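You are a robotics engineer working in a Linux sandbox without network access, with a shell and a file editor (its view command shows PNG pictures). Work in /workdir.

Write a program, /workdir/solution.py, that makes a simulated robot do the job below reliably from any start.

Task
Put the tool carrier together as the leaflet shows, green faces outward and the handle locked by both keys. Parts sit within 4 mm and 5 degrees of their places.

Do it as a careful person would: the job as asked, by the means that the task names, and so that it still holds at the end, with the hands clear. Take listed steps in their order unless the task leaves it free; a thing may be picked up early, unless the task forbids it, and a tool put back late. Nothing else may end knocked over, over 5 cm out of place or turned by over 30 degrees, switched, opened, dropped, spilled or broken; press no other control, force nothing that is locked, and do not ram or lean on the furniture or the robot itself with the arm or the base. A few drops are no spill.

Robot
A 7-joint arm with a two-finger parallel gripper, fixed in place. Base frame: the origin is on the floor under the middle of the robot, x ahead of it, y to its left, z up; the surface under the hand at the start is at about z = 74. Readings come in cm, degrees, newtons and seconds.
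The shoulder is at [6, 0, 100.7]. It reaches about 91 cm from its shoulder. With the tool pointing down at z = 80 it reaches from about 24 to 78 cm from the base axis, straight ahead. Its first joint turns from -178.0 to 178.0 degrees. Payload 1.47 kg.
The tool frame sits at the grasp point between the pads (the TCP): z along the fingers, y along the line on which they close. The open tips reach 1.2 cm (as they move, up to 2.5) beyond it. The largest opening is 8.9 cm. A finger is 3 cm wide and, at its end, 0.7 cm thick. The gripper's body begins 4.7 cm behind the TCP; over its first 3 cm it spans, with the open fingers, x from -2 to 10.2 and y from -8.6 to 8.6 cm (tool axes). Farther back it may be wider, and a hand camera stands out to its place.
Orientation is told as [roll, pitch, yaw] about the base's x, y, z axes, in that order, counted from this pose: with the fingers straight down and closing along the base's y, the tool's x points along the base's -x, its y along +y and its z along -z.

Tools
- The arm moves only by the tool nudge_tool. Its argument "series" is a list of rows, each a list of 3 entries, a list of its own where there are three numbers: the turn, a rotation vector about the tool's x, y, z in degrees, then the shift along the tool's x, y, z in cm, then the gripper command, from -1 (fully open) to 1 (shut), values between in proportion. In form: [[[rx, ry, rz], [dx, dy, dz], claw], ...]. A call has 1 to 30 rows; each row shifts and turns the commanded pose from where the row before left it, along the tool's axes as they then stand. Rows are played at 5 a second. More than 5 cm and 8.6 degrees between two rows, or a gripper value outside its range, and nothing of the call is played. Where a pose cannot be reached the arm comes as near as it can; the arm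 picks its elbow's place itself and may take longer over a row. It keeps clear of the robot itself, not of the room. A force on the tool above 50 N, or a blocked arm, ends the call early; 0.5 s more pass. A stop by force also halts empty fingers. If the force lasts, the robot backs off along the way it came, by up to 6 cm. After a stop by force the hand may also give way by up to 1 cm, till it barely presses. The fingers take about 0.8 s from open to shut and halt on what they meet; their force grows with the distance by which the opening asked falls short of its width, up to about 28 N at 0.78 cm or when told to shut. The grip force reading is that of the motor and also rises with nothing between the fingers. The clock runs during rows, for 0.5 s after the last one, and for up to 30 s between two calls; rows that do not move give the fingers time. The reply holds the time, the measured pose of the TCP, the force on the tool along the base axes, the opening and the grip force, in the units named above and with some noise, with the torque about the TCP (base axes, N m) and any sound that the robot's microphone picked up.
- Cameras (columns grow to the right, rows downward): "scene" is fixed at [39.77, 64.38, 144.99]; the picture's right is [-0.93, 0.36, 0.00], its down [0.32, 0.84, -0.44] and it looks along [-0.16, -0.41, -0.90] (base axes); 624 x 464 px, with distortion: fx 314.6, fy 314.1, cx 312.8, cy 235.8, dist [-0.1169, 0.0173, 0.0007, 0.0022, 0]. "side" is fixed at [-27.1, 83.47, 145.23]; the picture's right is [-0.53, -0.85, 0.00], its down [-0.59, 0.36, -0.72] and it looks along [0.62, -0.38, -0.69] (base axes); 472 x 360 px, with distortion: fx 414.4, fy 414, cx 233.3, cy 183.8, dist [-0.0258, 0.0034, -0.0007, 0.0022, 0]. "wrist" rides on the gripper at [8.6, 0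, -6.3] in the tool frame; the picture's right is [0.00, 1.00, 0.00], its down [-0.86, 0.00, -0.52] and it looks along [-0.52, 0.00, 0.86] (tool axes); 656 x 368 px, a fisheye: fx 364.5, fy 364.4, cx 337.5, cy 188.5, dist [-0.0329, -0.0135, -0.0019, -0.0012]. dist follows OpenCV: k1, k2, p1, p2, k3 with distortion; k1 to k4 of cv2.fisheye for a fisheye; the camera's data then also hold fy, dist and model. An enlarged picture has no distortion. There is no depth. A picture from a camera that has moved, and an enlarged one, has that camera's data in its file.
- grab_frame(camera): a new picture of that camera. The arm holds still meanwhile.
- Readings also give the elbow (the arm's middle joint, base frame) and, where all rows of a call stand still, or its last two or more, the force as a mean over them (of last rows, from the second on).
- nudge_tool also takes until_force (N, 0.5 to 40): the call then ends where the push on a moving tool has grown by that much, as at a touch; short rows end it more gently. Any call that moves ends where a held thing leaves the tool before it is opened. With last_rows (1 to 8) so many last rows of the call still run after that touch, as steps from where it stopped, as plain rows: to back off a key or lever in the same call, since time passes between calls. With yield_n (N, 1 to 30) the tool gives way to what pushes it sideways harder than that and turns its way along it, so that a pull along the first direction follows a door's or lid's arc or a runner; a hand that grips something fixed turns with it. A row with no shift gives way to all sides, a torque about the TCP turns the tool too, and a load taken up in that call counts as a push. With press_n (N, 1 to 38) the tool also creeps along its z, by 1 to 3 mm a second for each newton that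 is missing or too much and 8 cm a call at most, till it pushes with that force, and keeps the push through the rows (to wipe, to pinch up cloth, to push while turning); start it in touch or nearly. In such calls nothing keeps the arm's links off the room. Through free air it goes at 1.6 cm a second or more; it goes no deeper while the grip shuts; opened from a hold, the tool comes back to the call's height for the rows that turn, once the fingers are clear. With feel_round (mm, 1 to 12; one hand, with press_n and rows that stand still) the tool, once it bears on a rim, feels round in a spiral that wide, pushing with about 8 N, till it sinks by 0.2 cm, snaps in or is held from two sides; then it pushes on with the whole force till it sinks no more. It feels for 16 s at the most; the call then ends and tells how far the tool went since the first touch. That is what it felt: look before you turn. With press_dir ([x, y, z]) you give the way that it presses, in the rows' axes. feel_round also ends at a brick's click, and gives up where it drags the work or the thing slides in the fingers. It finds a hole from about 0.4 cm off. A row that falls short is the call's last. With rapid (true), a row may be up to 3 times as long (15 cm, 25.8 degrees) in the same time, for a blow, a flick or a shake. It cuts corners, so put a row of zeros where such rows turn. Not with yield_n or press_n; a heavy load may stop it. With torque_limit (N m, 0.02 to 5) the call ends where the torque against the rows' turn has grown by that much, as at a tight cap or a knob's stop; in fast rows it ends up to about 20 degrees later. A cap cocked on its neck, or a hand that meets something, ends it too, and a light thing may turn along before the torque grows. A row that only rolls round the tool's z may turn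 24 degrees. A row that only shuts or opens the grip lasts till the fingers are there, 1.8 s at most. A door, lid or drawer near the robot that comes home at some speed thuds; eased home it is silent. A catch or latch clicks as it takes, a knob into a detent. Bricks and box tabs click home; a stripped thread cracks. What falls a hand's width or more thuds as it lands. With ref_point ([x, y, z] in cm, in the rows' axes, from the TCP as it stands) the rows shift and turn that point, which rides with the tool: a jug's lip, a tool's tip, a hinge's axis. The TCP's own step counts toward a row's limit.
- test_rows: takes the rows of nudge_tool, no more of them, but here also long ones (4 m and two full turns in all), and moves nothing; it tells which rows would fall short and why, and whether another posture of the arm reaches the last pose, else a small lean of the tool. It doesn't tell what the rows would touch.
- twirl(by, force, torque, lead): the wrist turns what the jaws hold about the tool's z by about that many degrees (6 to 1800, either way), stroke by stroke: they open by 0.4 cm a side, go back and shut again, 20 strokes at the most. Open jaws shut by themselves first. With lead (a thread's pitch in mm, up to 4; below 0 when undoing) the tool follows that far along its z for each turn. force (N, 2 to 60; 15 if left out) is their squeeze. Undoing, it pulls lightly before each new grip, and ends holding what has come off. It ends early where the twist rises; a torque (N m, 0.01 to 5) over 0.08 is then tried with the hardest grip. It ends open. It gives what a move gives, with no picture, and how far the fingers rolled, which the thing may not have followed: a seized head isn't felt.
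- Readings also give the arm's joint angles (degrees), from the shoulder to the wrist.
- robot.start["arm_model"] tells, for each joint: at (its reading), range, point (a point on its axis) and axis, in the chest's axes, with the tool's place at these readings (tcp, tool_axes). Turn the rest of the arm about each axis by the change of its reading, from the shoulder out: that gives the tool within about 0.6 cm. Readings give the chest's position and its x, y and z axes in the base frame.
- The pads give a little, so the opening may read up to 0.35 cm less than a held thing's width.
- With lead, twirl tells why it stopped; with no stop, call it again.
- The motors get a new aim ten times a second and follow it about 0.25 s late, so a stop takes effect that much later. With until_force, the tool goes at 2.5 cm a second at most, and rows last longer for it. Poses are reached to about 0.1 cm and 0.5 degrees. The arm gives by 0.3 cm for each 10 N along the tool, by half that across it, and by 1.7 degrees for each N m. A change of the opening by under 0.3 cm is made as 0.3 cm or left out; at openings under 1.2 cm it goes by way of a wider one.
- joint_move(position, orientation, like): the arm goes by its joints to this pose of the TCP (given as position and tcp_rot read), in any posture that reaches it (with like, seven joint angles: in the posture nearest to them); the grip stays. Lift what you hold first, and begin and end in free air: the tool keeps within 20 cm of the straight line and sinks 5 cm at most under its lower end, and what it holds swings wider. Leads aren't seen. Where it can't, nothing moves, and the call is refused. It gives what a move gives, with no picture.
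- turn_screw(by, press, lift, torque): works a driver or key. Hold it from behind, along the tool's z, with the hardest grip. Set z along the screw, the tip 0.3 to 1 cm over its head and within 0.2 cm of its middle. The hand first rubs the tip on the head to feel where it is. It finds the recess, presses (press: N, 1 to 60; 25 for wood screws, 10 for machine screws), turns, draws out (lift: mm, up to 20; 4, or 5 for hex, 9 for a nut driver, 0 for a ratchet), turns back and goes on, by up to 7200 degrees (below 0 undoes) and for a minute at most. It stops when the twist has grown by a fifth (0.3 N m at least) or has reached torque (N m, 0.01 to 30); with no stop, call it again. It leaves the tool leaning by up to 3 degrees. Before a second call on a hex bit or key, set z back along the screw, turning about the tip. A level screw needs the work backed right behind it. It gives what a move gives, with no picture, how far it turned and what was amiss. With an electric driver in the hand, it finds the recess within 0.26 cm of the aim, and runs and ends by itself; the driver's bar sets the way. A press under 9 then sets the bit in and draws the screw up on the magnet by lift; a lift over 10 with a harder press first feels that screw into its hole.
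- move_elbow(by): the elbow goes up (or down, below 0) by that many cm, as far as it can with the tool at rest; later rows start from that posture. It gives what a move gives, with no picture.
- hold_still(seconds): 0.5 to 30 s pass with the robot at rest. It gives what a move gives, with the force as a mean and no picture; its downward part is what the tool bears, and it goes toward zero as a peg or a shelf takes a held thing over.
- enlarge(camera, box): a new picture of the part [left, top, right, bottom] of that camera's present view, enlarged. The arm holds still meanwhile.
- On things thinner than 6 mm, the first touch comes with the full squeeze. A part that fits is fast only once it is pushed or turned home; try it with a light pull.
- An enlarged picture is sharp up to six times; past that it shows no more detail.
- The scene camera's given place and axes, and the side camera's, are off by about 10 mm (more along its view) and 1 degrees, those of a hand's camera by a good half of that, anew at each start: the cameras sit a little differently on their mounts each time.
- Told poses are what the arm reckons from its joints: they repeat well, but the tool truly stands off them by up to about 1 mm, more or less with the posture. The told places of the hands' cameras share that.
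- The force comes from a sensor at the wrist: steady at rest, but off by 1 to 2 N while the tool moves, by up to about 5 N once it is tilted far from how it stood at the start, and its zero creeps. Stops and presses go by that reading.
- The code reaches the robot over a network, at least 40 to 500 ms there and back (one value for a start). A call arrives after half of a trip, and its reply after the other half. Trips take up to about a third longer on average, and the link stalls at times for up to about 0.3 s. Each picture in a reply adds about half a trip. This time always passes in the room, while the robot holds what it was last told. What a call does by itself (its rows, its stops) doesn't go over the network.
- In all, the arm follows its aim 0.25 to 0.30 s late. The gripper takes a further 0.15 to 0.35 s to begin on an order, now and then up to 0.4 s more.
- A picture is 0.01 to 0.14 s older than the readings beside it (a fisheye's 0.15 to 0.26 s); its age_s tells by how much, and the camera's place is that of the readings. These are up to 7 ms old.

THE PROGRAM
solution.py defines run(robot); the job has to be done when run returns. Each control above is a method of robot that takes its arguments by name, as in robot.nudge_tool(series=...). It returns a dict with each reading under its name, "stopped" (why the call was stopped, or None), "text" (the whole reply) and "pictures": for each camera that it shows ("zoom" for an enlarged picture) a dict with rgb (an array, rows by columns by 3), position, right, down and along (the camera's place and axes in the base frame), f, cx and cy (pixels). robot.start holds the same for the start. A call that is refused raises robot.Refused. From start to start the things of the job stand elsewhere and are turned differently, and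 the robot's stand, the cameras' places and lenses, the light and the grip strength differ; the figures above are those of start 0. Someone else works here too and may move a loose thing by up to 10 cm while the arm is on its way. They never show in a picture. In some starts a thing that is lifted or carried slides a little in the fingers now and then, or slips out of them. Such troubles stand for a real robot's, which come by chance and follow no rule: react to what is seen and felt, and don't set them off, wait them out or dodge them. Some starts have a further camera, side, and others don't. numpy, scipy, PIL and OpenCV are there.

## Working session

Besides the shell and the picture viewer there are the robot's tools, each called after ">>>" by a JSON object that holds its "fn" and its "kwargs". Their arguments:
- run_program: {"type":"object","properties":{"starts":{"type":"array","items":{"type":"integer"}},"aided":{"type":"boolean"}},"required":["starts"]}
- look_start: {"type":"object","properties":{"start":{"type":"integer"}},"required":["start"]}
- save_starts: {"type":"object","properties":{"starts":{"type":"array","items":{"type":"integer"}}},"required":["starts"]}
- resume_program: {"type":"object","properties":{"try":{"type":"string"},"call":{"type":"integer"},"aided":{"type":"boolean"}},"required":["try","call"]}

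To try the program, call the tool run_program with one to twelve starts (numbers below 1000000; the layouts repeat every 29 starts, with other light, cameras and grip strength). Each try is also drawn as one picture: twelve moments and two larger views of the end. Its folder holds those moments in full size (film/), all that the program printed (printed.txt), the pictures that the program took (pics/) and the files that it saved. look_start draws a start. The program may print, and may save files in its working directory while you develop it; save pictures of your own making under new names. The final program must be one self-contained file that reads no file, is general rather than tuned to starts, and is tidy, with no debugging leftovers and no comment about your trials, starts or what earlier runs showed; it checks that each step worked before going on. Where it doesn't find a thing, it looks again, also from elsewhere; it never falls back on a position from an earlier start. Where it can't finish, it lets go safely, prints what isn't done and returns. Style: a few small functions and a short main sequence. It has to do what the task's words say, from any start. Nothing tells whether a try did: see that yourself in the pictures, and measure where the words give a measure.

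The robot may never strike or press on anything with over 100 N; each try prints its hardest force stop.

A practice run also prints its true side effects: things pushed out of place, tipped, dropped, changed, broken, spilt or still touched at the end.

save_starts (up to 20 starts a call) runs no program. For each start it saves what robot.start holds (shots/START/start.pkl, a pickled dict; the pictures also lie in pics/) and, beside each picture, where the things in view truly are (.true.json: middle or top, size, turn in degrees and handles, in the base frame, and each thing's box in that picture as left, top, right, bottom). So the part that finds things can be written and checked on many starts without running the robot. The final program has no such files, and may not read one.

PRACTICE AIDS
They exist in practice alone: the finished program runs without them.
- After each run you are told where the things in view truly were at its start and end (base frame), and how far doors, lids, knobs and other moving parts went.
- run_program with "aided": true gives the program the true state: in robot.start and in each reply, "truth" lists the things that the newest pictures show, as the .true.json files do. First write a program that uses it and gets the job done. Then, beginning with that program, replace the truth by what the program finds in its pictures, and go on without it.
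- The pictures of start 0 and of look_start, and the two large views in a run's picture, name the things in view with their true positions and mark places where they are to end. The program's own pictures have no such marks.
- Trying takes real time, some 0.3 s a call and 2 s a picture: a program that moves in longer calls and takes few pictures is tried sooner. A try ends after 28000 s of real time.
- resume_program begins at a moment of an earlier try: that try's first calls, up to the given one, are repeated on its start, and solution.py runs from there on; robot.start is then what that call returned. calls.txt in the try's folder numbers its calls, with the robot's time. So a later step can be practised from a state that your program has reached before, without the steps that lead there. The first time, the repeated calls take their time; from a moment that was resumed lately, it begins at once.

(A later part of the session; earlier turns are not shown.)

```bash
cd /workdir; cat src/40_see.py
```

```text
# ---------------------------------------------------------------- seeing

ON_TABLE = np.array([1, 1, 0.02, 0.05, 0.05, 5.0])
HALF_VIEW = 29.0
CELL = 0.4
GRID = np.stack(np.meshgrid(np.arange(288) * CELL - 20, np.arange(400) * CELL - 60, indexing="ij"), -1)
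LEVELS = np.arange(0, 11, CELL)
ORIGIN = np.r_[GRID[0, 0], TABLE]


def ramp(x, low, high):
    return np.clip((x - low) / (high - low), 0, 1)


def sample(image, pixels):
    """The image's values at the pixels; 0 outside of it."""
    flat = pixels.reshape(-1, 2).astype(np.float32)
    grid = np.resize(flat, (len(flat) // 1024 + 1, 1024, 2))
    values = cv2.remap(image, grid, None, cv2.INTER_LINEAR).reshape(-1, *image.shape[2:])
    return values[:len(flat)].reshape(*pixels.shape[:-1], *image.shape[2:])


class View:
    """A wrist picture with the camera's pose."""

    def __init__(self, picture, opening, mount):
        self.rgb, self.focus = picture["rgb"], picture["f"]
        self.centre = np.array([picture["cx"], picture["cy"]])
        axes = Rotation.from_matrix(np.stack([picture[k] for k in ("right", "down", "along")], 1))
        self.told = shift(*picture["position"]) @ turn(*axes.as_rotvec(degrees=True))
        self.tool = self.told @ inv(CAMERA)
        self.opening = opening
        rays = (np.indices(self.rgb.shape[:2])[::-1].transpose(1, 2, 0) - self.centre) / self.focus
        self.framed = abs(unit(rays)[..., 1] * np.arctan(norm(rays, axis=2))) < np.radians(HALF_VIEW)
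        self.smooth = cv2.GaussianBlur(np.sqrt(self.rgb.astype(np.float32)), (0, 0), 0.7)
        self.set_mount(mount)
        self.colours = self.colour_maps()

    def set_mount(self, mount):
        self.pose = self.told @ mount
        self.clear = self.framed.astype(np.float32)
        self.blank(gripper(round(self.opening, 1)).pieces[:8], self.tool, 0.1)

    def blank(self, pieces, pose, margin):
        """Leaves out what these convex pieces cover."""
        for piece in pieces:
            grown = piece + margin * np.sign(piece - piece.mean(0))
            outline = np.clip(self.pixels(apply(pose, grown)), -5000, 5000).astype(np.int32)
            cv2.fillConvexPoly(self.clear, cv2.convexHull(outline), 0)

    def pixels(self, points):
        seen = apply(inv(self.pose), points)
        return seen[..., :2] / np.maximum(seen[..., 2:], 0.1) * self.focus + self.centre

    def colour_maps(self):
        """How much each pixel looks like wood, green paint, red wood, or any colour but grey."""
        r, g, b = np.log(self.smooth.transpose(2, 0, 1) ** 2 + 4)
        red, yellow = r - g, g - b
        grey = (np.hypot(red, yellow) < 0.25) & (self.clear > 0)
        if grey.mean() > 0.05:
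            red, yellow = red - np.median(red[grey]), yellow - np.median(yellow[grey])
        tint = ramp(np.hypot(red, yellow), 0.15, 0.33)
        hue = np.degrees(np.arctan2(yellow, red))
        wood = ramp(hue, 42, 52) * ramp(hue, 115, 100)
        green = ramp(hue % 360, 100, 115) * ramp(hue % 360, 230, 200)
        return np.dstack([wood, green, ramp(hue, 58, 48) * ramp(hue, 10, 25), np.ones_like(hue)]) * tint[..., None]

    def unhidden(self, points, parts):
        """Which points lie in the picture, behind neither a finger nor a part."""
        pixels = self.pixels(points)
        shown = (sample(self.clear, pixels) > 0.99) & (abs(pixels - 327.5).max(1) < 322)
        for part in parts:
            outline = self.pixels(apply(part.pose, part.shape.corners))
            near = shown & (pixels > outline.min(0)).all(1) & (pixels < outline.max(0)).all(1)
            if near.any():
                back = inv(part.pose)
                shown[near] = ~part.shape.hides(apply(back, points[near]), apply(back, self.pose[:3, 3]))
        return shown


class Trace:
    """The edges that a part should show in a view, and the contrast found across them."""

    def __init__(self, part, view, others, reach):
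        index = np.arange(0, len(part.shape.edges), int(np.clip(norm(part.middle() - view.pose[:3, 3]) / 9, 1, 4)))
        rows = part.shape.edges[index]
        sight = unit(apply(inv(part.pose), view.pose[:3, 3]) - rows[:, 0])
        facing = np.einsum("nkj,nj->nk", rows[:, 2:], sight)
        rim = facing.prod(1) < 0
        flatness = abs((rows[:, 2] * rows[:, 3]).sum(1))
        keep = (facing.max(1) > 0) & (rim | (flatness < 0.75)) & (norm(np.cross(rows[:, 1], sight), axis=1) > 0.25)
        keep[keep] = view.unhidden(apply(part.pose, rows[keep, 0]), [part] + [p for p in others if p is not part])
        rows, sight, self.rim, sharp = rows[keep], sight[keep], rim[keep], flatness[keep] < 0.5
        self.index, self.count = index[keep], len(rows)
        if not self.count:
            return
        out = unit(np.cross(rows[:, 1], sight))
        out *= np.sign((out * (rows[:, 2] + rows[:, 3])).sum(1, keepdims=True) + 1e-9)
        cut = abs(np.einsum("nkj,nj->nk", rows[:, 2:], out)).min(1) * part.shape.bevel * self.rim * sharp
        points = rows[:, 0] - cut[:, None] * out
        self.pixels = view.pixels(apply(part.pose, points))
        way = unit(view.pixels(apply(part.pose, points + 0.01 * rows[:, 1])) - self.pixels)
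        self.across = across = way[:, ::-1] * [1, -1]
        self.part, self.view, self.points = part, view, apply(part.pose, points)
        seen = apply(inv(view.pose), self.points)
        self.scale = view.focus / seen[:, 2]
        pull = np.c_[across, -(across * seen[:, :2]).sum(1) / seen[:, 2]] * self.scale[:, None]
        self.pull = pull @ view.pose[:3, :3].T
        self.reach = np.maximum(reach * self.scale, 2.5)
        self.offsets = np.arange(-np.ceil(self.reach.max()) - 2, np.ceil(self.reach.max()) + 2.1)
        strip = self.pixels[:, None] + across[:, None] * self.offsets[:, None]
        slope = np.gradient(sum(sample(view.smooth, strip + k * way[:, None]) for k in (-2, 0, 2)) / 3, axis=1)
        self.contrast = norm(slope - 0.55 * slope.mean(2, keepdims=True), axis=2)
        self.contrast *= abs(strip - 327.5).max(2) < 324

    def slopes(self, frame):
        """How many pixels each edge point moves as the part shifts and turns in this frame."""
        pull = self.pull @ frame[:3, :3]
        return np.c_[pull, np.radians(np.cross(apply(inv(frame), self.points), pull))]

    def support(self, frame, moves):
        """For each small move of the part, how much contrast its edges would lie on."""
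        wide = ndimage.maximum_filter1d(self.contrast, 1 + 2 * int(np.median(self.reach) / 12 + 0.5), axis=1)
        index = np.clip(np.rint(self.slopes(frame) @ moves.T - self.offsets[0]), 0, len(self.offsets) - 1).astype(int)
        return (0.5 + 0.5 * self.rim) @ np.take_along_axis(ramp(wide, 0.05, 0.4), index, 1)

    def nearest(self):
        """Distance in pixels to the likeliest edge in the picture, and its weight."""
        before, here, after = self.contrast[:, :-2], self.contrast[:, 1:-1], self.contrast[:, 2:]
        far = abs(self.offsets[1:-1]) / self.reach[:, None]
        score = np.minimum(here, 0.8) * np.exp(-1.4 * far ** 2) * ((here >= before) & (here > after) & (far <= 1))
        best = np.arange(self.count), score.argmax(1)
        bend = np.minimum(before[best] - 2 * here[best] + after[best], -1e-6)
        offset = self.offsets[1:-1][best[1]] + np.clip(0.5 * (before[best] - after[best]) / bend, -0.5, 0.5)
        return offset, ramp(here[best], 0.06, 0.3) * (score[best] > 0) * (0.4 + 0.6 * self.rim)

    def hits(self):
        """How well each point lies on an edge in the picture."""
        offset, weight = self.nearest()
        return weight * (abs(offset) < 0.8 + 0.05 * self.scale)


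def traces(part, views, others, reach):
    return [t for t in (Trace(part, view, others, reach) for view in views) if t.count > 5]


def displace(parts, frame, move):
    for part in parts:
        part.pose = frame @ twist(move) @ inv(frame) @ part.pose


def snap(parts, frame, spans, views, others):
    """Moves parts together to the best of a grid of poses; spans gives the range of each freedom of the frame."""
    moves = np.array(list(product(*[np.linspace(-s, s, 17) if s else [0] for s in spans])))
    reach = max(spans[:3]) + np.radians(max(spans[3:])) * parts[0].shape.size.max() / 2
    support = sum(t.support(frame, moves) for part in parts for t in traces(part, views, others, reach))
    displace(parts, frame, moves[np.argmax(support - 1e-6 * norm(moves, axis=1))])


def weights(trace, offset, weight):
    noise = 0.4 + 0.025 * trace.scale
    return weight / (1 + (offset / np.maximum(trace.reach / 4, noise)) ** 2) / noise ** 2 / 10


def settle(groups, views, others, reaches=(0.3, 0.18, 0.12)):
    """Fits poses to the edges nearby. A group holds parts that move as one, a frame, and the slack in that frame."""
    slack = np.concatenate([group[2] for group in groups])
    moved = np.zeros(len(slack))
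    for reach in reaches:
        found = [(np.hstack([t.slopes(frame) * (part in parts) for parts, frame, _ in groups]), t, *t.nearest())
                 for part in {p for group in groups for p in group[0]} for t in traces(part, views, others, reach)]
        move = np.zeros(len(slack))
        for _ in range(4):
            stiffness, force = np.diag(slack ** -2.0), -moved / slack ** 2
            for slopes, trace, offset, weight in found:
                weighted = slopes.T * weights(trace, offset - slopes @ move, weight)
                stiffness, force = stiffness + weighted @ slopes, force + weighted @ offset
            move = np.linalg.solve(stiffness, force)
        moved += move
        for (parts, frame, _), v in zip(groups, move.reshape(-1, 6)):
            displace(parts, frame, v)


def evidence(parts, views, others):
    """For each edge point in view: where it lies across its edge, how well it is borne out, and how much it counts."""
    return {(k, t.view, i): row for k, part in enumerate(parts) for t in traces(part, views, others, 0.2)
            for i, *row in zip(t.index, t.pixels, t.across, t.hits(), 0.4 + 0.6 * t.rim)}


def refit(parts, frame, slack, spans, views, others, drift=0.0, margin=15):
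    """Fits parts that move as one. A farther pose, sought about the drift, must beat the near one by so many edge points."""
    moved = [part.at(shift(z=drift) @ part.pose) for part in parts]
    scene = [part for part in others if part not in parts] + moved
    for share in (1, 0.3):
        snap(moved, frame, np.multiply(spans, share), views, scene)
    settle([(moved, frame, np.maximum(slack, np.divide(spans, 3)))], views, scene, (0.18, 0.12, 0.12))
    settle([(parts, frame, slack)], views, others)
    here, there = evidence(parts, views, others), evidence(moved, views, scene)
    alike = {p for p in here.keys() & there.keys() if abs((here[p][0] - there[p][0]) @ here[p][1]) < 2}
    (near, a), (far, b) = (np.sum([rows[p][2:] for p in rows.keys() - alike] + [[4, 8]], 0) for rows in (here, there))
    note("   refit", parts[0].name, near, a, far, b, untwist(inv(frame) @ moved[0].pose @ inv(parts[0].pose) @ frame), "TAKEN" * int((far / b - near / a) * min(a, b) > margin))
    if (far / b - near / a) * min(a, b) > margin:
        for part, copy in zip(parts, moved):
            part.pose = copy.pose


def edge_share(part, views, others):
    """From 0 to 1: how well the pictures show the part's edges."""
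    edges = traces(part, views, others, 0.2)
    return sum(t.hits().sum() for t in edges) / (30 + sum((0.4 + 0.6 * t.rim).sum() for t in edges))


def likeness(part, views, others):
    """The same for its edges and, where there is no glare, its colours."""
    points, normals = apply(part.pose, part.shape.skin[:, 0]), part.shape.skin[:, 1] @ part.pose[:3, :3].T
    right, total = 0, 0.5
    for view in views:
        shown = view.unhidden(points, [part] + [p for p in others if p is not part])
        pixels = view.pixels(points[shown])
        colours = sample(view.colours, pixels)[np.arange(shown.sum()), part.shape.skin_colours[shown]]
        squarely = (normals[shown] * unit(view.pose[:3, 3] - points[shown])).sum(1) ** 2
        right += squarely @ np.maximum(colours, 0.7 * (sample(view.smooth, pixels).max(1) > 14.5))
        total += squarely.sum()
    return edge_share(part, views, others) * min(1.0, 1.8 * right / total)


@lru_cache(24)
def top_map(views, height):
    """Seen from above at this height: where all views show which colour, their lines, and how many see it."""
    points = np.dstack([GRID, np.full(GRID.shape[:2], TABLE + height)]).astype(np.float32)
    colours, lines, count = np.zeros((*GRID.shape[:2], 4), np.float32), 0, 0
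    least = np.full((2, *GRID.shape[:2]), 2, np.float32)
    for view in views:
        pixels = view.pixels(points)
        shown = sample(view.clear, pixels) > 0.99
        here = sample(view.colours, pixels) * shown[..., None]
        along_x, along_y = np.gradient(sample(view.smooth, pixels), axis=(0, 1))
        doubled = -((along_x + 1j * along_y) ** 2).sum(2)
        lines = lines + shown * doubled / (abs(doubled) + 0.5)
        colours, count = colours + here, count + shown
        tint = np.where(shown, here[..., ANY], 2)
        least = np.minimum(least, [tint, np.maximum(least[0], tint)])
    filled = np.where(count > 2, 0.6 * least[0] + 0.4 * least[1], np.where(count > 0, least[0], 0.5))
    return filled[..., None] * colours / np.maximum(colours[..., ANY:], 0.5), lines / np.maximum(count, 2), count


def stencils(shape, views):
    """Pairs of a map from above and of weighted points that should lie on it where the shape is."""
    steps = np.arange(-36, 37) * CELL
    for height in (0.7, 5.5, 10.5):
        points = np.stack(np.meshgrid(steps, steps, [height], indexing="ij"), -1).reshape(-1, 3)
        cut = np.any([shape.distances(points + [0, 0, z]).min(1) < 0 for z in (0, 1)], 0)
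        if cut.sum() > 20:
            ring = abs(ndimage.distance_transform_edt(~cut.reshape(len(steps), -1)).ravel() * CELL - 1.1) < 0.5
            colours = top_map(views, height)[0]
            tinted = np.minimum(colours[..., sorted(set(shape.colours))].sum(2), colours[..., ANY])
            yield tinted, points, 0.2 * (cut / cut.sum() - ring / ring.sum())
    points, ways = shape.edges[::4, 0], shape.edges[::4, 1]
    heights = np.round(points[:, 2] / 0.35) * 0.35
    weights = (abs(ways[:, 2]) < 0.15) * np.where(heights > 0.1, 1, 0.5)
    for height in sorted(set(heights), key=lambda h: -weights[heights == h].sum())[:4]:
        yield (top_map(views, height)[1], points,
               weights * (heights == height) / weights.sum() * (ways[:, 0] - 1j * ways[:, 1]) ** 2)


def likely_poses(shape, views, allowed):
    """The poses on the table at which the shape matches the maps from above, the best first."""
    yaws = np.arange(0, 360 if shape in LOPSIDED else 180, 3)
    size = GRID.shape[:2]
    sheets = [(fft.fft2(image.astype(np.complex64)), points[weights != 0], weights[weights != 0])
              for image, points, weights in stencils(shape, views)]
    scores = []
< truncated lines 273-282 >
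...scores > 0.4 * scores.max()))
    peaks = sorted(peaks, key=lambda p: -scores[tuple(p)])[:200]
    return [shift(*GRID[i, j], TABLE) @ turn(z=yaws[k]) for k, i, j in peaks]


def facing_views(part, views, count=5):
    """The views that show most of the part, nearest their middle."""
    points = part.cloud()[::10]
    return sorted(views, key=lambda v: norm(v.pixels(part.middle()) - v.centre) / v.focus
                  - 2 * v.unhidden(points, []).mean())[:count]


def detect(shape, count, views, known, allowed):
    """Up to count parts of this shape that the views show standing on the table, apart from the known parts."""
    rated, sure = [], []
    for pose in likely_poses(shape, views, allowed) if count else []:
        part = Part(NAMES[shape], shape, pose)
        if len(sure) == count or len(rated) > 10 * count or any(overlap(part, other, 0.15) for other in known + sure):
            continue
        near = facing_views(part, views)
        snap([part], pose, [0.8, 0.8, 0, 0, 0, 50 / shape.size.max()], near, known + sure)
        settle([([part], pose, ON_TABLE)], near, known + sure)
        rated.append((likeness(part, near, known + sure), part))
        if rated[-1][0] > 0.72 and not any(overlap(part, other) for other in known + sure):
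            sure.append(part)
    note("detect", NAMES[shape], [round(r[0], 2) for r in rated])
    found = []
    for score, part in sorted(rated, key=lambda row: -row[0]):
        if score > 0.62 and len(found) < count and not any(overlap(part, other) for other in known + found):
            found.append(part)
    return found


def voxels(points):
    index = np.clip(np.rint((points - ORIGIN) / CELL), 0, np.r_[GRID.shape[:2], len(LEVELS)] - 1).astype(int)
    return index[..., 0], index[..., 1], index[..., 2]


def unexplained(views, known):
    """Maps from above, level upon level, of the colours and lines that the known parts do not account for."""
    for view in views:
        for trace in (t for part in known for t in traces(part, [view], known, 0.1)):
            for pixel in np.rint(trace.pixels).astype(int):
                cv2.circle(view.clear, pixel, 4, 0, -1)
    colours, lines, _ = (np.stack(maps, 2) for maps in zip(*[top_map.__wrapped__(views, height) for height in LEVELS]))
    for view in views:
        view.set_mount(inv(view.told) @ view.pose)
    for part in known:
        corners = voxels(apply(part.pose, part.shape.corners))
        box = np.array(list(product(*[range(min(index), max(index) + 1) for index in corners])))
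        inside = tuple(box[part.shape.distances(apply(inv(part.pose), box * CELL + ORIGIN)).min(1) < -0.1].T)
        colours[inside], lines[inside] = -3, 0
    return colours, lines


def fitness(shape, poses, colours, lines):
    """For many poses at once: how well the edges lie on the lines and the skin on its colour, above the table."""
    turns, places = poses[:, :3, :3].astype(np.float32), poses[:, None, :3, 3]
    edges, few = shape.edges[::len(shape.edges) // 90], slice(None, None, len(shape.skin) // 30 + 1)
    points, ways, skin = (v @ turns.transpose(0, 2, 1) for v in (edges[:, 0], edges[:, 1], shape.skin[few, 0]))
    in_view = np.clip(0.5 + np.maximum(turns[:, 2] @ edges[:, 2].T, turns[:, 2] @ edges[:, 3].T), 0, 1)
    doubled = (ways[..., 0] - 1j * ways[..., 1]) ** 2 * in_view
    on_lines = (lines[voxels(points + places)] * doubled).real.sum(1) / (abs(doubled).sum(1) + 10)
    in_colour = colours[(*voxels(skin + places), shape.skin_colours[few])].mean(1)
    return on_lines + 0.2 * in_colour - 0.3 * np.maximum(TABLE - 0.2 - (points + places)[..., 2].min(1), 0)


def stacked(turns, places):
    poses = np.tile(np.eye(4), (len(turns), 1, 1))
    poses[:, :3, :3], poses[:, :3, 3] = turns, places
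    return poses


def tumbled_poses(shape, colours, lines, allowed, rng, count=150000):
    """Likely poses at any tilt: an edge is laid on a line at random, and the better poses are varied step by step."""
    near_colour = ndimage.maximum_filter(colours[..., shape.colours[-1]], 3).clip(0) * allowed[..., None]
    odds = (abs(lines) ** 3 * near_colour).ravel().astype(float) + 1e-12
    seeds, edges = rng.choice(len(odds), count, p=odds / odds.sum()), rng.choice(shape.edges, count)
    yaws = np.angle(lines.ravel()[seeds], True) / 2 + 180 * rng.integers(2, size=count)
    turns = Rotation.from_euler("xyz", np.c_[rng.uniform(0, 360, count), rng.normal(0, 18, count), yaws], True).as_matrix()
    turns = turns @ np.stack([edges[:, 1], edges[:, 2], np.cross(edges[:, 1], edges[:, 2])], 1)
    places = np.transpose(np.unravel_index(seeds, lines.shape)) * CELL + ORIGIN - np.einsum("nij,nj->ni", turns, edges[:, 0])
    poses = stacked(turns, places)
    scores = np.concatenate([fitness(shape, batch, colours, lines) for batch in np.array_split(poses, 30)])
    steps = np.r_[0.3 + shape.size / 15, 70 / (shape.size.sum() - shape.size)]
    for keep, size in zip(np.geomspace(2000, 300, 14).astype(int), np.geomspace(1, 0.2, 14)):
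        best = np.argsort(-scores)[:keep]
        poses, scores = poses[best], scores[best]
        for moves in rng.normal(0, size, (12, keep, 6)) * rng.integers(2, size=(12, keep, 6)) * steps:
            moved = stacked(Rotation.from_rotvec(moves[:, 3:], True).as_matrix(), moves[:, :3] + shape.middle)
            varied = poses @ moved @ shift(*-shape.middle)
            rated = fitness(shape, varied, colours, lines)
            poses[rated > scores], scores = varied[rated > scores], np.maximum(rated, scores)
    poses, chosen = poses[np.argsort(-scores)], []
    middles = poses[:, :3] @ np.r_[shape.middle, 1]
    for k, middle in enumerate(middles):
        if (norm(middles[chosen] - middle, axis=1) < 1.5).sum() < 6:
            chosen.append(k)
    return poses[chosen[:50]]


def polished(part, views, known):
    """A row of likeness and part, after fitting its pose with all freedom; if it then lies about flat, it is laid flat."""
    near = facing_views(part, views)
    settle([([part], shift(*part.middle()), np.array([1, 1, 1, 8, 8, 8.0]))], near, known, (0.5, 0.3, 0.18, 0.12))
    for rest in FALLEN[part.shape] + [turn(x=180), turn(x=-90), SAME]:
        flat = part.at(turn(z=heading(part.pose[:, 0])) @ resting(part.shape, rest))
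        flat.pose[:2, 3] += (part.middle() - flat.middle())[:2]
        flat.pose[2, 3] += TABLE
        if norm(flat.cloud() - part.cloud(), axis=1).max() < 0.45:
            settle([([flat], shift(*flat.middle()), ON_TABLE)], near, known)
            part = flat
            break
    possible = part.cloud()[:, 2].min() > TABLE - 0.3 and not any(overlap(part, other) for other in known)
    return likeness(part, near, known) * possible, part


def hunt(shape, guesses, views, known):
    """The row of likeness and part that comes of the best guess, or of turning it round in its place."""
    rated = sorted((polished(Part(NAMES[shape], shape, pose), views, known) for pose in guesses), key=lambda row: -row[0])
    middle = shift(*shape.middle)
    turned = [turn(*v) for v in np.r_[180 * np.eye(3), 12 * np.eye(3), -12 * np.eye(3), [[90, 0, 0], [-90, 0, 0]] * np.array(shape is BAR)]]
    rated += [polished(part.at(part.pose @ middle @ T @ inv(middle)), views, known) for _, part in rated[:3] for T in turned]
    return max(rated, key=lambda row: row[0])


def overlap(a, b, share=0.03):
    inside = b.shape.distances(apply(inv(b.pose), a.cloud())).min(1) < -0.12
    return inside.mean() > share or norm(a.middle() - b.middle()) < 1.5


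def matched_rays(views):
    """Pairs of views, and of directions in their cameras, that show the same spot."""
    sift, spots, pairs = cv2.SIFT_create(1500, contrastThreshold=0.02), [], []
    for view in views:
        mask = cv2.erode(view.clear.astype(np.uint8), np.ones((41, 41), np.uint8))
        points, marks = sift.detectAndCompute(cv2.cvtColor(view.rgb, cv2.COLOR_RGB2GRAY), mask)
        pixels = np.reshape([p.pt for p in points], (-1, 2)) - 0.25
        spots.append((unit(np.c_[(pixels - view.centre) / view.focus, np.ones(len(pixels))]), marks))
    for (i, (a, marks_a)), (j, (b, marks_b)) in combinations(enumerate(spots), 2):
        if len(a) > 2 and len(b) > 2 and 5 < norm(views[i].pose[:3, 3] - views[j].pose[:3, 3]) < 55:
            pairs += [(i, j, a[m.queryIdx], b[m.trainIdx]) for m, second in cv2.BFMatcher().knnMatch(marks_a, marks_b, 2)
                      if m.distance < 0.7 * second.distance]
    return [np.array(column) for column in zip(*pairs)]


def triangulate(views, mount, i, j, a, b):
    """The spots where matched rays meet, and by what angle they miss each other."""
    poses = np.array([view.told @ mount for view in views])
    a, b = np.einsum("nij,nj->ni", poses[i, :3, :3], a), np.einsum("nij,nj->ni", poses[j, :3, :3], b)
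    base, normal = poses[j, :3, 3] - poses[i, :3, 3], np.cross(a, b)
    depth = (np.cross(base, b) * normal).sum(1) / (normal ** 2).sum(1)
    miss = (base * normal).sum(1) / np.hypot(norm(np.cross(base, a), axis=1), norm(np.cross(base, b), axis=1))
    return poses[i, :3, 3] + depth[:, None] * a, np.degrees(miss)


def mount_from_spots(views):
    """How the camera sits on the hand, from spots seen twice; also those spots."""
    rays, mount = matched_rays(views), np.zeros(6)
    for scale in (1.0, 0.3, 0.08):
        def misses(v):
            return np.r_[triangulate(views, twist(v), *rays)[1], 0.05 * v]
        mount = least_squares(misses, mount, loss="cauchy", f_scale=scale).x
    spots, miss = triangulate(views, twist(mount), *rays)
    return twist(mount), spots[abs(miss) < 0.12]


def mount_from_edges(views, parts, mount):
    """Refines the camera's seat together with the poses of the parts on the table."""
    for reach in (0.3, 0.2, 0.15, 0.12):
        size = 6 + 6 * len(parts)
        stiffness, force = np.diag(np.r_[[4.0] * 6, np.tile(ON_TABLE ** -2.0 * [1, 1, 100, 100, 100, 1], len(parts))]), np.zeros(size)
        for k, part in enumerate(parts):
            index = np.r_[:6, 6 + 6 * k:12 + 6 * k]
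            for trace in traces(part, views, parts, reach):
                offset, weight = trace.nearest()
                slopes = np.c_[-trace.slopes(trace.view.pose), trace.slopes(shift(*part.middle()))]
                weighted = slopes.T * weights(trace, offset, weight)
                stiffness[np.ix_(index, index)] += weighted @ slopes
                force[index] += weighted @ offset
        moves = np.linalg.solve(stiffness, force).reshape(-1, 6)
        mount = mount @ twist(moves[0])
        for view in views:
            view.set_mount(mount)
        for part, move in zip(parts, moves[1:]):
            displace([part], shift(*part.middle()), move)
    return mount


def surroundings(views, parts, spots):
    """Points on the things that are not of the kit, and how far each cell lies inside the bare table."""
    seen, tinted = 0, 0
    for view in views:
        for part in parts:
            view.blank(part.shape.pieces, part.pose, 0.4)
        pixels = view.pixels(np.dstack([GRID, np.full(GRID.shape[:2], TABLE)]))
        shown = sample(view.clear, pixels) > 0.99
        seen, tinted = seen + shown, tinted + shown * sample(view.colours[..., ANY], pixels)
    top_map.cache_clear()
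    colours, _, count = top_map(views, 1.4)
    low = ndimage.binary_opening((colours[..., ANY] > 0.6) & (count > 1), np.ones((2, 2)))
    low = GRID[low & ~ndimage.binary_erosion(low, iterations=2) & (norm(GRID - SHOULDER[:2], axis=2) < 85)]
    low = thinned(np.c_[low, np.full(len(low), TABLE + 2.0)], 0.8)
    for side in parts:
        # Light from the sides tints the table next to them.
        low = low[(SIDE.distances(apply(inv(side.pose), low)).min(1) > 4.5) | (side.shape is not SIDE)]
    spots = thinned(spots[(spots[:, 2] > TABLE + 3) & (spots[:, 2] < TABLE + 32)], 0.7)
    spots = spots[cKDTree(clouds(parts)).query(spots)[0] > 2]
    spots = spots[cKDTree(spots).query(spots, 3)[0][:, 2] < 6]
    spread = np.array([(x, y, z) for x, y in ((2, 0), (-2, 0), (0, 2), (0, -2)) for z in range(2, -30, -2)])
    tall = (spots[:, None] + spread).reshape(-1, 3)
    tall = thinned(tall[tall[:, 2] > TABLE], 2.0)
    bare = (tinted < 0.4 * seen) & (distance_map(tall) > 4) | (distance_map(clouds(parts)) < 1.5)
    bare = ndimage.binary_closing(bare, np.ones((3, 3)))
    return np.vstack([low, tall]), ndimage.distance_transform_edt(bare & (norm(GRID - SHOULDER[:2], axis=2) > 24)) * CELL


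def thinned(points, spacing):
    return points[np.unique(np.floor(points / spacing), axis=0, return_index=True)[1]]


def confirmed(part, views, others):
    """Fits a part's pose on its level, and tells whether the views show it there."""
    near = facing_views(part, views)
    settle([([part], shift(*part.middle()), ON_TABLE)], near, others)
    note("  confirm", part.name, likeness(part, near, others))
    return likeness(part, near, others) > 0.6


def stand_contents(stand):
    return [Part(NAMES[shape], shape, stand.pose @ seat) for shape, seat in IN_STAND]


def missing(parts):
    return [shape for shape, count in KIT.items() for _ in range(count - sum(part.shape is shape for part in parts))]


def find_standing(views, parts):
    """Adds to the known parts those of the kit that stand on the table or in the stand."""
    radius = norm(GRID - SHOULDER[:2], axis=2)
    allowed = (top_map(views, 0.7)[2] > 1) & (radius > 24) & (radius < 88)
    for shape in dict.fromkeys(missing(parts)):
        if shape is STAND:
            for model in (FULL_STAND, STAND):
                parts += [Part("stand", STAND, p.pose) for p in detect(model, missing(parts).count(STAND), views, parts, allowed)]
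            seats = [p for stand in parts if stand.shape is STAND for p in stand_contents(stand)]
            for part in seats:
                if part.shape in missing(parts) and confirmed(part, views, parts + seats):
                    parts.append(part)
        elif shape is not KEY:
            parts += detect(shape, missing(parts).count(shape), views, parts, allowed)


def find_fallen(views, parts, former, allowed):
    """Adds the parts that are still missing, however they lie, the plainest first. Former poses serve as guesses."""
    rng = np.random.default_rng(len(views[0].rgb[0]) + int(views[0].rgb.sum()))
    while shapes := [shape for shape in dict.fromkeys(missing(parts)) if shape is not STAND]:
        maps = unexplained(views, parts)
        rated = [hunt(shape, [*tumbled_poses(shape, *maps, allowed, rng), *(p.pose for p in former if p.shape is shape)], views, parts)
                 for shape in shapes]
        note("hunt", [(part.name, round(score, 2)) for score, part in rated])
        top, count = max(score for score, _ in rated), len(parts)
        for score, part in sorted(rated, key=lambda row: -row[0]):
            if score >= max(0.5, min(top, 0.66)) and not any(overlap(part, other) for other in parts[count:]):
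                parts.append(part)
        if len(parts) == count:
            return
```

```bash
cd /workdir; cat src/50_plan.py
```

```text
# ---------------------------------------------------------------- planning

ROOM = 0.3

# The leaflet's steps: the part, and its place in the carrier's frame.
STEPS = ([("end", shift(9.3 * s) @ turn(z=90 * s)) for s in (-1, 1)]
         + [("slat", shift(0, y, 1.2)) for y in (0, -3.0, 3.0)]
         + [("side", shift(0, -5.235)), ("side", shift(0, 5.235) @ REVERSED)]
         + [("divider", shift(x, 0, 2.6) @ turn(z=90)) for x in (-3.4, 3.4)]
         + [("bit holder", shift(0, 0, 5.2)), ("handle bar", shift(0, 0, 11.7))]
         + [("key", shift(x, 0, 10.65) @ turn(z=90)) for x in (-10.46, 10.46)])

# Per shape: its thickness, the height of the finger tips on it, and the offsets and pitches to choose from.
GRIPS = {END: (1.4, 11.0, [0], [0, 10, 20, 30, 40, -10, -20]),
         SLAT: (3.0, 0.3, [-4.65], [-11]),
         SIDE: (1.2, 3.15, [0, 1, -1, 5.5, -5.5], [0, 10, 20, 30, -10]),
         DIVIDER: (0.8, 1.65, [-2.0, -2.4, 2.0, 2.4], [25, 30, 35, -25, -30]),
         HOLDER: (2.4, 0.25, [-0.8, -0.5, -1.2], [10, 5, 15, 20]),
         BAR: (1.8, 0.25, [-2.7], [40, 45, 30, 20, 10, 0]),
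         KEY: (0.8, 4.5, [0], [0, 8, -8])}
# How far along its length a fallen part is gripped.
TURNING_SPOT = {END: 11.5, DIVIDER: 2.9, KEY: 4.4}
# How far the bar is from its place when it sets out, and when it balances in the first end.
SLIDE, BALANCE = 23.6, 9.3

# A way to take a part: the tool's pose in the part's frame, how the fingers come down, and how the place is turned.
Grip = namedtuple("Grip", "cost pose thickness opening lean flip")


def standing_grips(shape, tips):
    """Rows of a cost, a tool pose in the part's frame and the thickness between the fingers."""
    width, low, offsets, pitches = GRIPS[shape]
    for offset, pitch, flip in product(offsets, pitches, (SAME, REVERSED)):
        height = (tips or low) + 1.55 * abs(np.sin(np.radians(pitch)))
        yield (0.02 * abs(offset - offsets[0]) + (0.03 if shape is BAR else 0.004) * abs(pitch - pitches[0]),
               shift(z=height) @ flip @ DOWN @ shift(offset) @ turn(y=pitch) @ shift(z=-tip_depth(width)), width)


def turning_grips(shape, flat, long, pitches):
    """The same for a part that lies with the axis flat up; the hand leans towards the axis long."""
    frame = np.eye(4)
    frame[:3, :3] = np.c_[long, np.cross(flat, long), flat]
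    points, spot = apply(inv(frame), shape.edges[:, 0]), TURNING_SPOT.get(shape, 0)
    low = points[abs(points[:, 0] - spot) < 3, 2].min() + (GRIPS[shape][1] if flat[2] else 0.17)
    for pitch, flip in product(pitches, (SAME, REVERSED)):
        corner = 1.55 * np.sin(np.radians(pitch))
        tips = shift(spot - corner, 0, low + abs(corner)) @ turn(y=pitch) @ flip @ DOWN
        x, _, z = apply(inv(tips), points).T
        across = points[(abs(x) < 1.55) & (z < 0), 1]
        width = np.ptp(across)
        yield (0.015 * abs(pitch - pitches[0]),
               frame @ shift(y=across.min() + width / 2) @ tips @ shift(z=-tip_depth(width)), width)


def grips(shape, pose, place, tips=None):
    """The grips by which a part can go from lying as at pose to lying as at place."""
    before, after = upward(pose), upward(place)
    if before @ after == 0:
        return list(turning_grips(shape, *((after, before) if before[0] else (before, after)), (45, 35, 55, 25)))
    if upright(pose):
        return list(standing_grips(shape, tips))
    return list(turning_grips(shape, before, np.eye(3)[2 * (shape in (END, KEY))], (0, 15, -15, 30, -30)))


def by_tail(grip):
    """The bar's second grip: farther back, where it stays outside of the end, and deeper."""
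    return shift(9.2 * np.sign(grip[0, 3]), 0, -0.35 - 1.55 * abs(grip[2, 0])) @ grip


def clearance(solid, pose, points):
    near = points[abs(points - apply(pose, solid.middle)).max(1) < solid.size.max() / 2 + 6]
    return solid.distances(apply(inv(pose), near)).min(initial=5.0)


def hand_room(tool, width, points):
    """How far the hand and the wrist stay from the points, and the camera from the table."""
    wrist = norm(points - wrist_joint(tool), axis=1).min(initial=11.0) - 6
    camera = (tool @ CAMERA)[2, 3] - TABLE - 3
    return min(wrist, camera, clearance(gripper(round(width, 1)), tool, points))


def strain(tool, width, points, wanted):
    """0 for a tool pose with all the room it wants; 10 or more for one that will not do."""
    spare = spare_reach(tool)
    if spare < 0.4 or abs(polar(tool)[3]) > 166:
        return 20.0
    room = hand_room(tool, width, points)
    return 10.0 * (room < 0.08) + max(0, 1 - room / wanted) + 0.3 * max(0, 1 - spare / 4)


def leaned(tool, angle):
    return shift(z=0.03 * abs(angle)) @ tool @ shift(z=1) @ turn(x=angle) @ shift(z=-1)


def best_grip(part, place, points, tips=None):
    """The grip that suits both ends of a move best."""
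    options = []
    for cost, grip, width in grips(part.shape, part.pose, place, tips):
        leans = (0, 4, -4, 8, -8) if spare_reach(part.pose @ grip) < 1 else (0,)
        taking = min((strain(leaned(part.pose @ grip, lean), width + extra, points, 2.0) + 0.1 * (2 - extra)
                      + 0.05 * abs(lean), min(width + extra, FULL_OPEN), lean) for extra in (2.0, 0.9) for lean in leans)
        tools = [grip]
        if part.shape is BAR and place[2, 3] > TABLE + 5 and upright(place):
            tools = [shift(SLIDE * np.sign(grip[0, 3])) @ grip, by_tail(grip)]
        for flip in (SAME, REVERSED) if upright(place) and part.shape not in LOPSIDED else (SAME,):
            putting = sum(strain(place @ flip @ tool, width + 0.5, points, 0.7) for tool in tools)
            options.append(Grip(cost + taking[0] + putting, grip, width, *taking[1:], flip))
    return min(options, key=lambda option: option.cost)


def within_reach(tool):
    """The pose, drawn towards the shoulder as far as the arm needs it."""
    inward = shift(*0.5 * unit((SHOULDER - tool[:3, 3]) * [1, 1, 0]))
    while spare_reach(tool) < 0.4 and polar(tool)[1] > 45:
        tool = inward @ tool
    return tool


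def route(start, goal, width, points, held=None):
    """Legs that go up, round and down, as low as is safe."""
    options = []
    for rise in range(0, 30, 3):
        height = max(start[2, 3], goal[2, 3]) + rise
        a, b = (within_reach(shift(z=height - T[2, 3]) @ T) for T in (start, goal))
        legs = [line(start, a), sweep(a, b), line(b, goal)]
        room = min(hand_room(tool, width, points) for tool in legs[1])
        if held:
            hanging = inv(start) @ shift(z=-2) @ held.pose
            room = min([room] + [clearance(held.shape, tool @ hanging, points) for tool in legs[1]])
        options.append((min(room, 1.5) - 0.01 * rise, legs))
        if room > 1.5:
            break
    return max(options, key=lambda option: option[0])[1]


def distance_map(points):
    """How far each cell of the table lies from the nearest point."""
    cells = np.rint((points[:, :2] - GRID[0, 0]) / CELL).astype(int)
    free = np.ones(GRID.shape[:2], bool)
    free[tuple(cells[((cells >= 0) & (cells < free.shape)).all(1)].T)] = False
    return ndimage.distance_transform_edt(free) * CELL


def table_spots(length, width):
    """Poses all over the table in front of the arm, and the cells that a rectangle covers at each."""
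    poses = np.array([around(bearing, radius, TABLE) @ turn(z=yaw) for radius in np.arange(32, 64, 1.5)
                      for bearing in np.arange(-50, 95, 85 / radius) for yaw in range(0, 180, 10)])
    area = np.array(list(product(np.linspace(-0.5, 0.5, 13) * length, np.linspace(-0.5, 0.5, 8) * width, [0], [1])))
    cells = np.rint(((poses[:, :2] @ area.T).transpose(0, 2, 1) - GRID[0, 0]) / CELL).astype(np.int16)
    return poses, (cells[..., 0], cells[..., 1])


def spread_out(poses, cost, count):
    """The numbers of the cheapest poses that are not much alike."""
    cost, chosen = cost.copy(), []
    for _ in range(count):
        k = cost.argmin()
        chosen.append(k)
        turned = np.degrees(np.arccos(np.clip(abs(poses[:, :2, 0] @ poses[k, :2, 0]), 0, 1)))
        cost[norm(poses[:, :2, 3] - poses[k, :2, 3], axis=1) + turned / 5 < 5.5] = np.inf
    return chosen


def clouds(parts, *more):
    return np.vstack([part.cloud() for part in parts] + list(more))


def end_order(site, parts, clutter):
    """The cost of the best way to stand the ends up at the site, which end goes first, and the site turned to suit."""
    options = []
    for ends, flip in product(permutations([p for p in parts if p.shape is END]), (SAME, REVERSED)):
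        rest = [p for p in parts if p.shape is not END]
        first, second = (end.at(site @ flip @ place) for end, (_, place) in zip(ends, STEPS))
        cost = 10 * (clearance(END, first.pose, ends[1].cloud()) < 1)
        cost += best_grip(ends[0], first.pose, clouds(rest + [ends[1]], clutter)).cost
        cost += best_grip(ends[1], second.pose, clouds(rest + [first], clutter)).cost
        options.append((cost, ends[0], site @ flip))
    return min(options, key=lambda option: option[0])


def later_cost(site, parts, clutter):
    """How awkward the remaining parts are to fetch once the ends stand at the site."""
    ends = [Part("end", END, site @ place) for _, place in STEPS[:2]]
    cost = 0
    for part in parts:
        places = [place for name, place in STEPS if name == part.name]
        if places and part.shape is not END:
            others = [p for p in parts if p is not part and p.shape is not END and ORDER[p.name] >= ORDER[part.name]]
            cost += min(best_grip(part, site @ place, clouds(ends + others, clutter)).cost for place in places[:1])
    return cost


ORDER = {name: k for k, (name, _) in enumerate(STEPS + [("stand", None)])}


def in_the_way(site, parts):
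    """The parts that lie on the table where the carrier is to stand."""
    return [p for p in parts if p.shape in (SLAT, HOLDER, SIDE, BAR) and p.pose[2, 3] < TABLE + 0.4
            and (abs(apply(inv(site), p.cloud())[:, :2]) < [12.2, 7.6]).all(1).any()]


def choose_site(parts, clutter, bare):
    """Where to build: on bare table, with room round it and for the bar, and few parts to clear away."""
    poses, cells = table_spots(22.8, 13.6)
    fixed = distance_map(clouds([p for p in parts if p.shape not in (END, SLAT, HOLDER)]))[cells].min(1)
    edge = bare[cells].min(1)
    cost = 100.0 * (np.minimum(fixed, edge) < 1.2) + 2 * ramp(fixed, 6, 1) + 1.5 * ramp(edge, 5, 1)
    for part in parts:
        if part.shape in (SLAT, HOLDER):
            apart = distance_map(part.cloud())[cells].min(1)
            cost += np.where(apart < 1.2, 2.0, ramp(apart, 4, 1))
    outward = poses[:, :2, 3] - SHOULDER[:2]
    cost += 0.03 * abs(norm(outward, axis=1) - 48) + 4 * ramp(abs((unit(outward) * poses[:, :2, 0]).sum(1)), 0.4, 1)
    options = []
    for k in spread_out(poses, cost, 8):
        if not options or cost[k] + 5 < min(option[0] for option in options):
            left = [p for p in parts if p not in in_the_way(poses[k], parts)]
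            options.append((cost[k] + later_cost(poses[k], left, clutter), poses[k], left))
            note("site", cost[k], options[-1][0], poses[k][:2, 3], heading(poses[k][:, 0]), len(parts) - len(left))
    ranked = [(total, *end_order(site, left, clutter)) for total, site, left in sorted(options, key=lambda o: o[0])[:3]]
    note("ends", [(round(r[0], 1), round(r[1], 1)) for r in ranked])
    return min(ranked, key=lambda r: r[0] + r[1])[2:]


def next_rests(part):
    """Rows of a cost and a way to put a part down: a fallen one a quarter turn nearer to upright, or else as it lies."""
    if upright(part.pose) or upward(part.pose)[0]:
        return [(0, SAME)]
    turned = {KEY: [], END: [SAME]}.get(part.shape, ON_END)
    return [(0, T) for T in turned] + [(5, max(FALLEN[part.shape] + [turn(x=180)], key=lambda T: T[2, :3] @ part.pose[2, :3]))]


def choose_parking(part, site, parts, clutter, bare):
    """A free spot for a part, at which the hand can put it down and take it again for its next move."""
    others = [p for p in parts if p is not part]
    carrier = apply(site, np.array(list(product(range(-12, 13), range(-7, 8), range(0, 16, 3))), float))
    free, points = np.minimum(distance_map(clouds(others, carrier)), bare - 1), clouds(others, clutter, carrier)
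    options = []
    for extra, rotation in next_rests(part):
        rest = resting(part.shape, rotation)
        size = np.ptp(apply(rest, part.shape.corners), axis=0)
        poses, cells = table_spots(*size[:2])
        cost = extra + 10 * ramp(free[cells].min(1), 5 + size[2] / 4, 0) + 0.04 * norm(poses[:, :3, 3] - part.middle(), axis=1)
        onward = SAME if upright(rest) or upward(rest)[0] or part.shape in (END, KEY) else ON_END[0]
        for k, flip in product(spread_out(poses, cost, 10), (SAME, REVERSED)[:2 - (upright(rest) and part.shape not in LOPSIDED)]):
            place = poses[k] @ flip @ rest
            again = min(c + strain(place @ grip, width + 2, points, 2.0) for c, grip, width in grips(part.shape, place, onward))
            options.append((cost[k] + again + best_grip(part, place, points).cost, place))
    note("parking", min(o[0] for o in options), len(options))
    return min(options, key=lambda option: option[0])[1]
```

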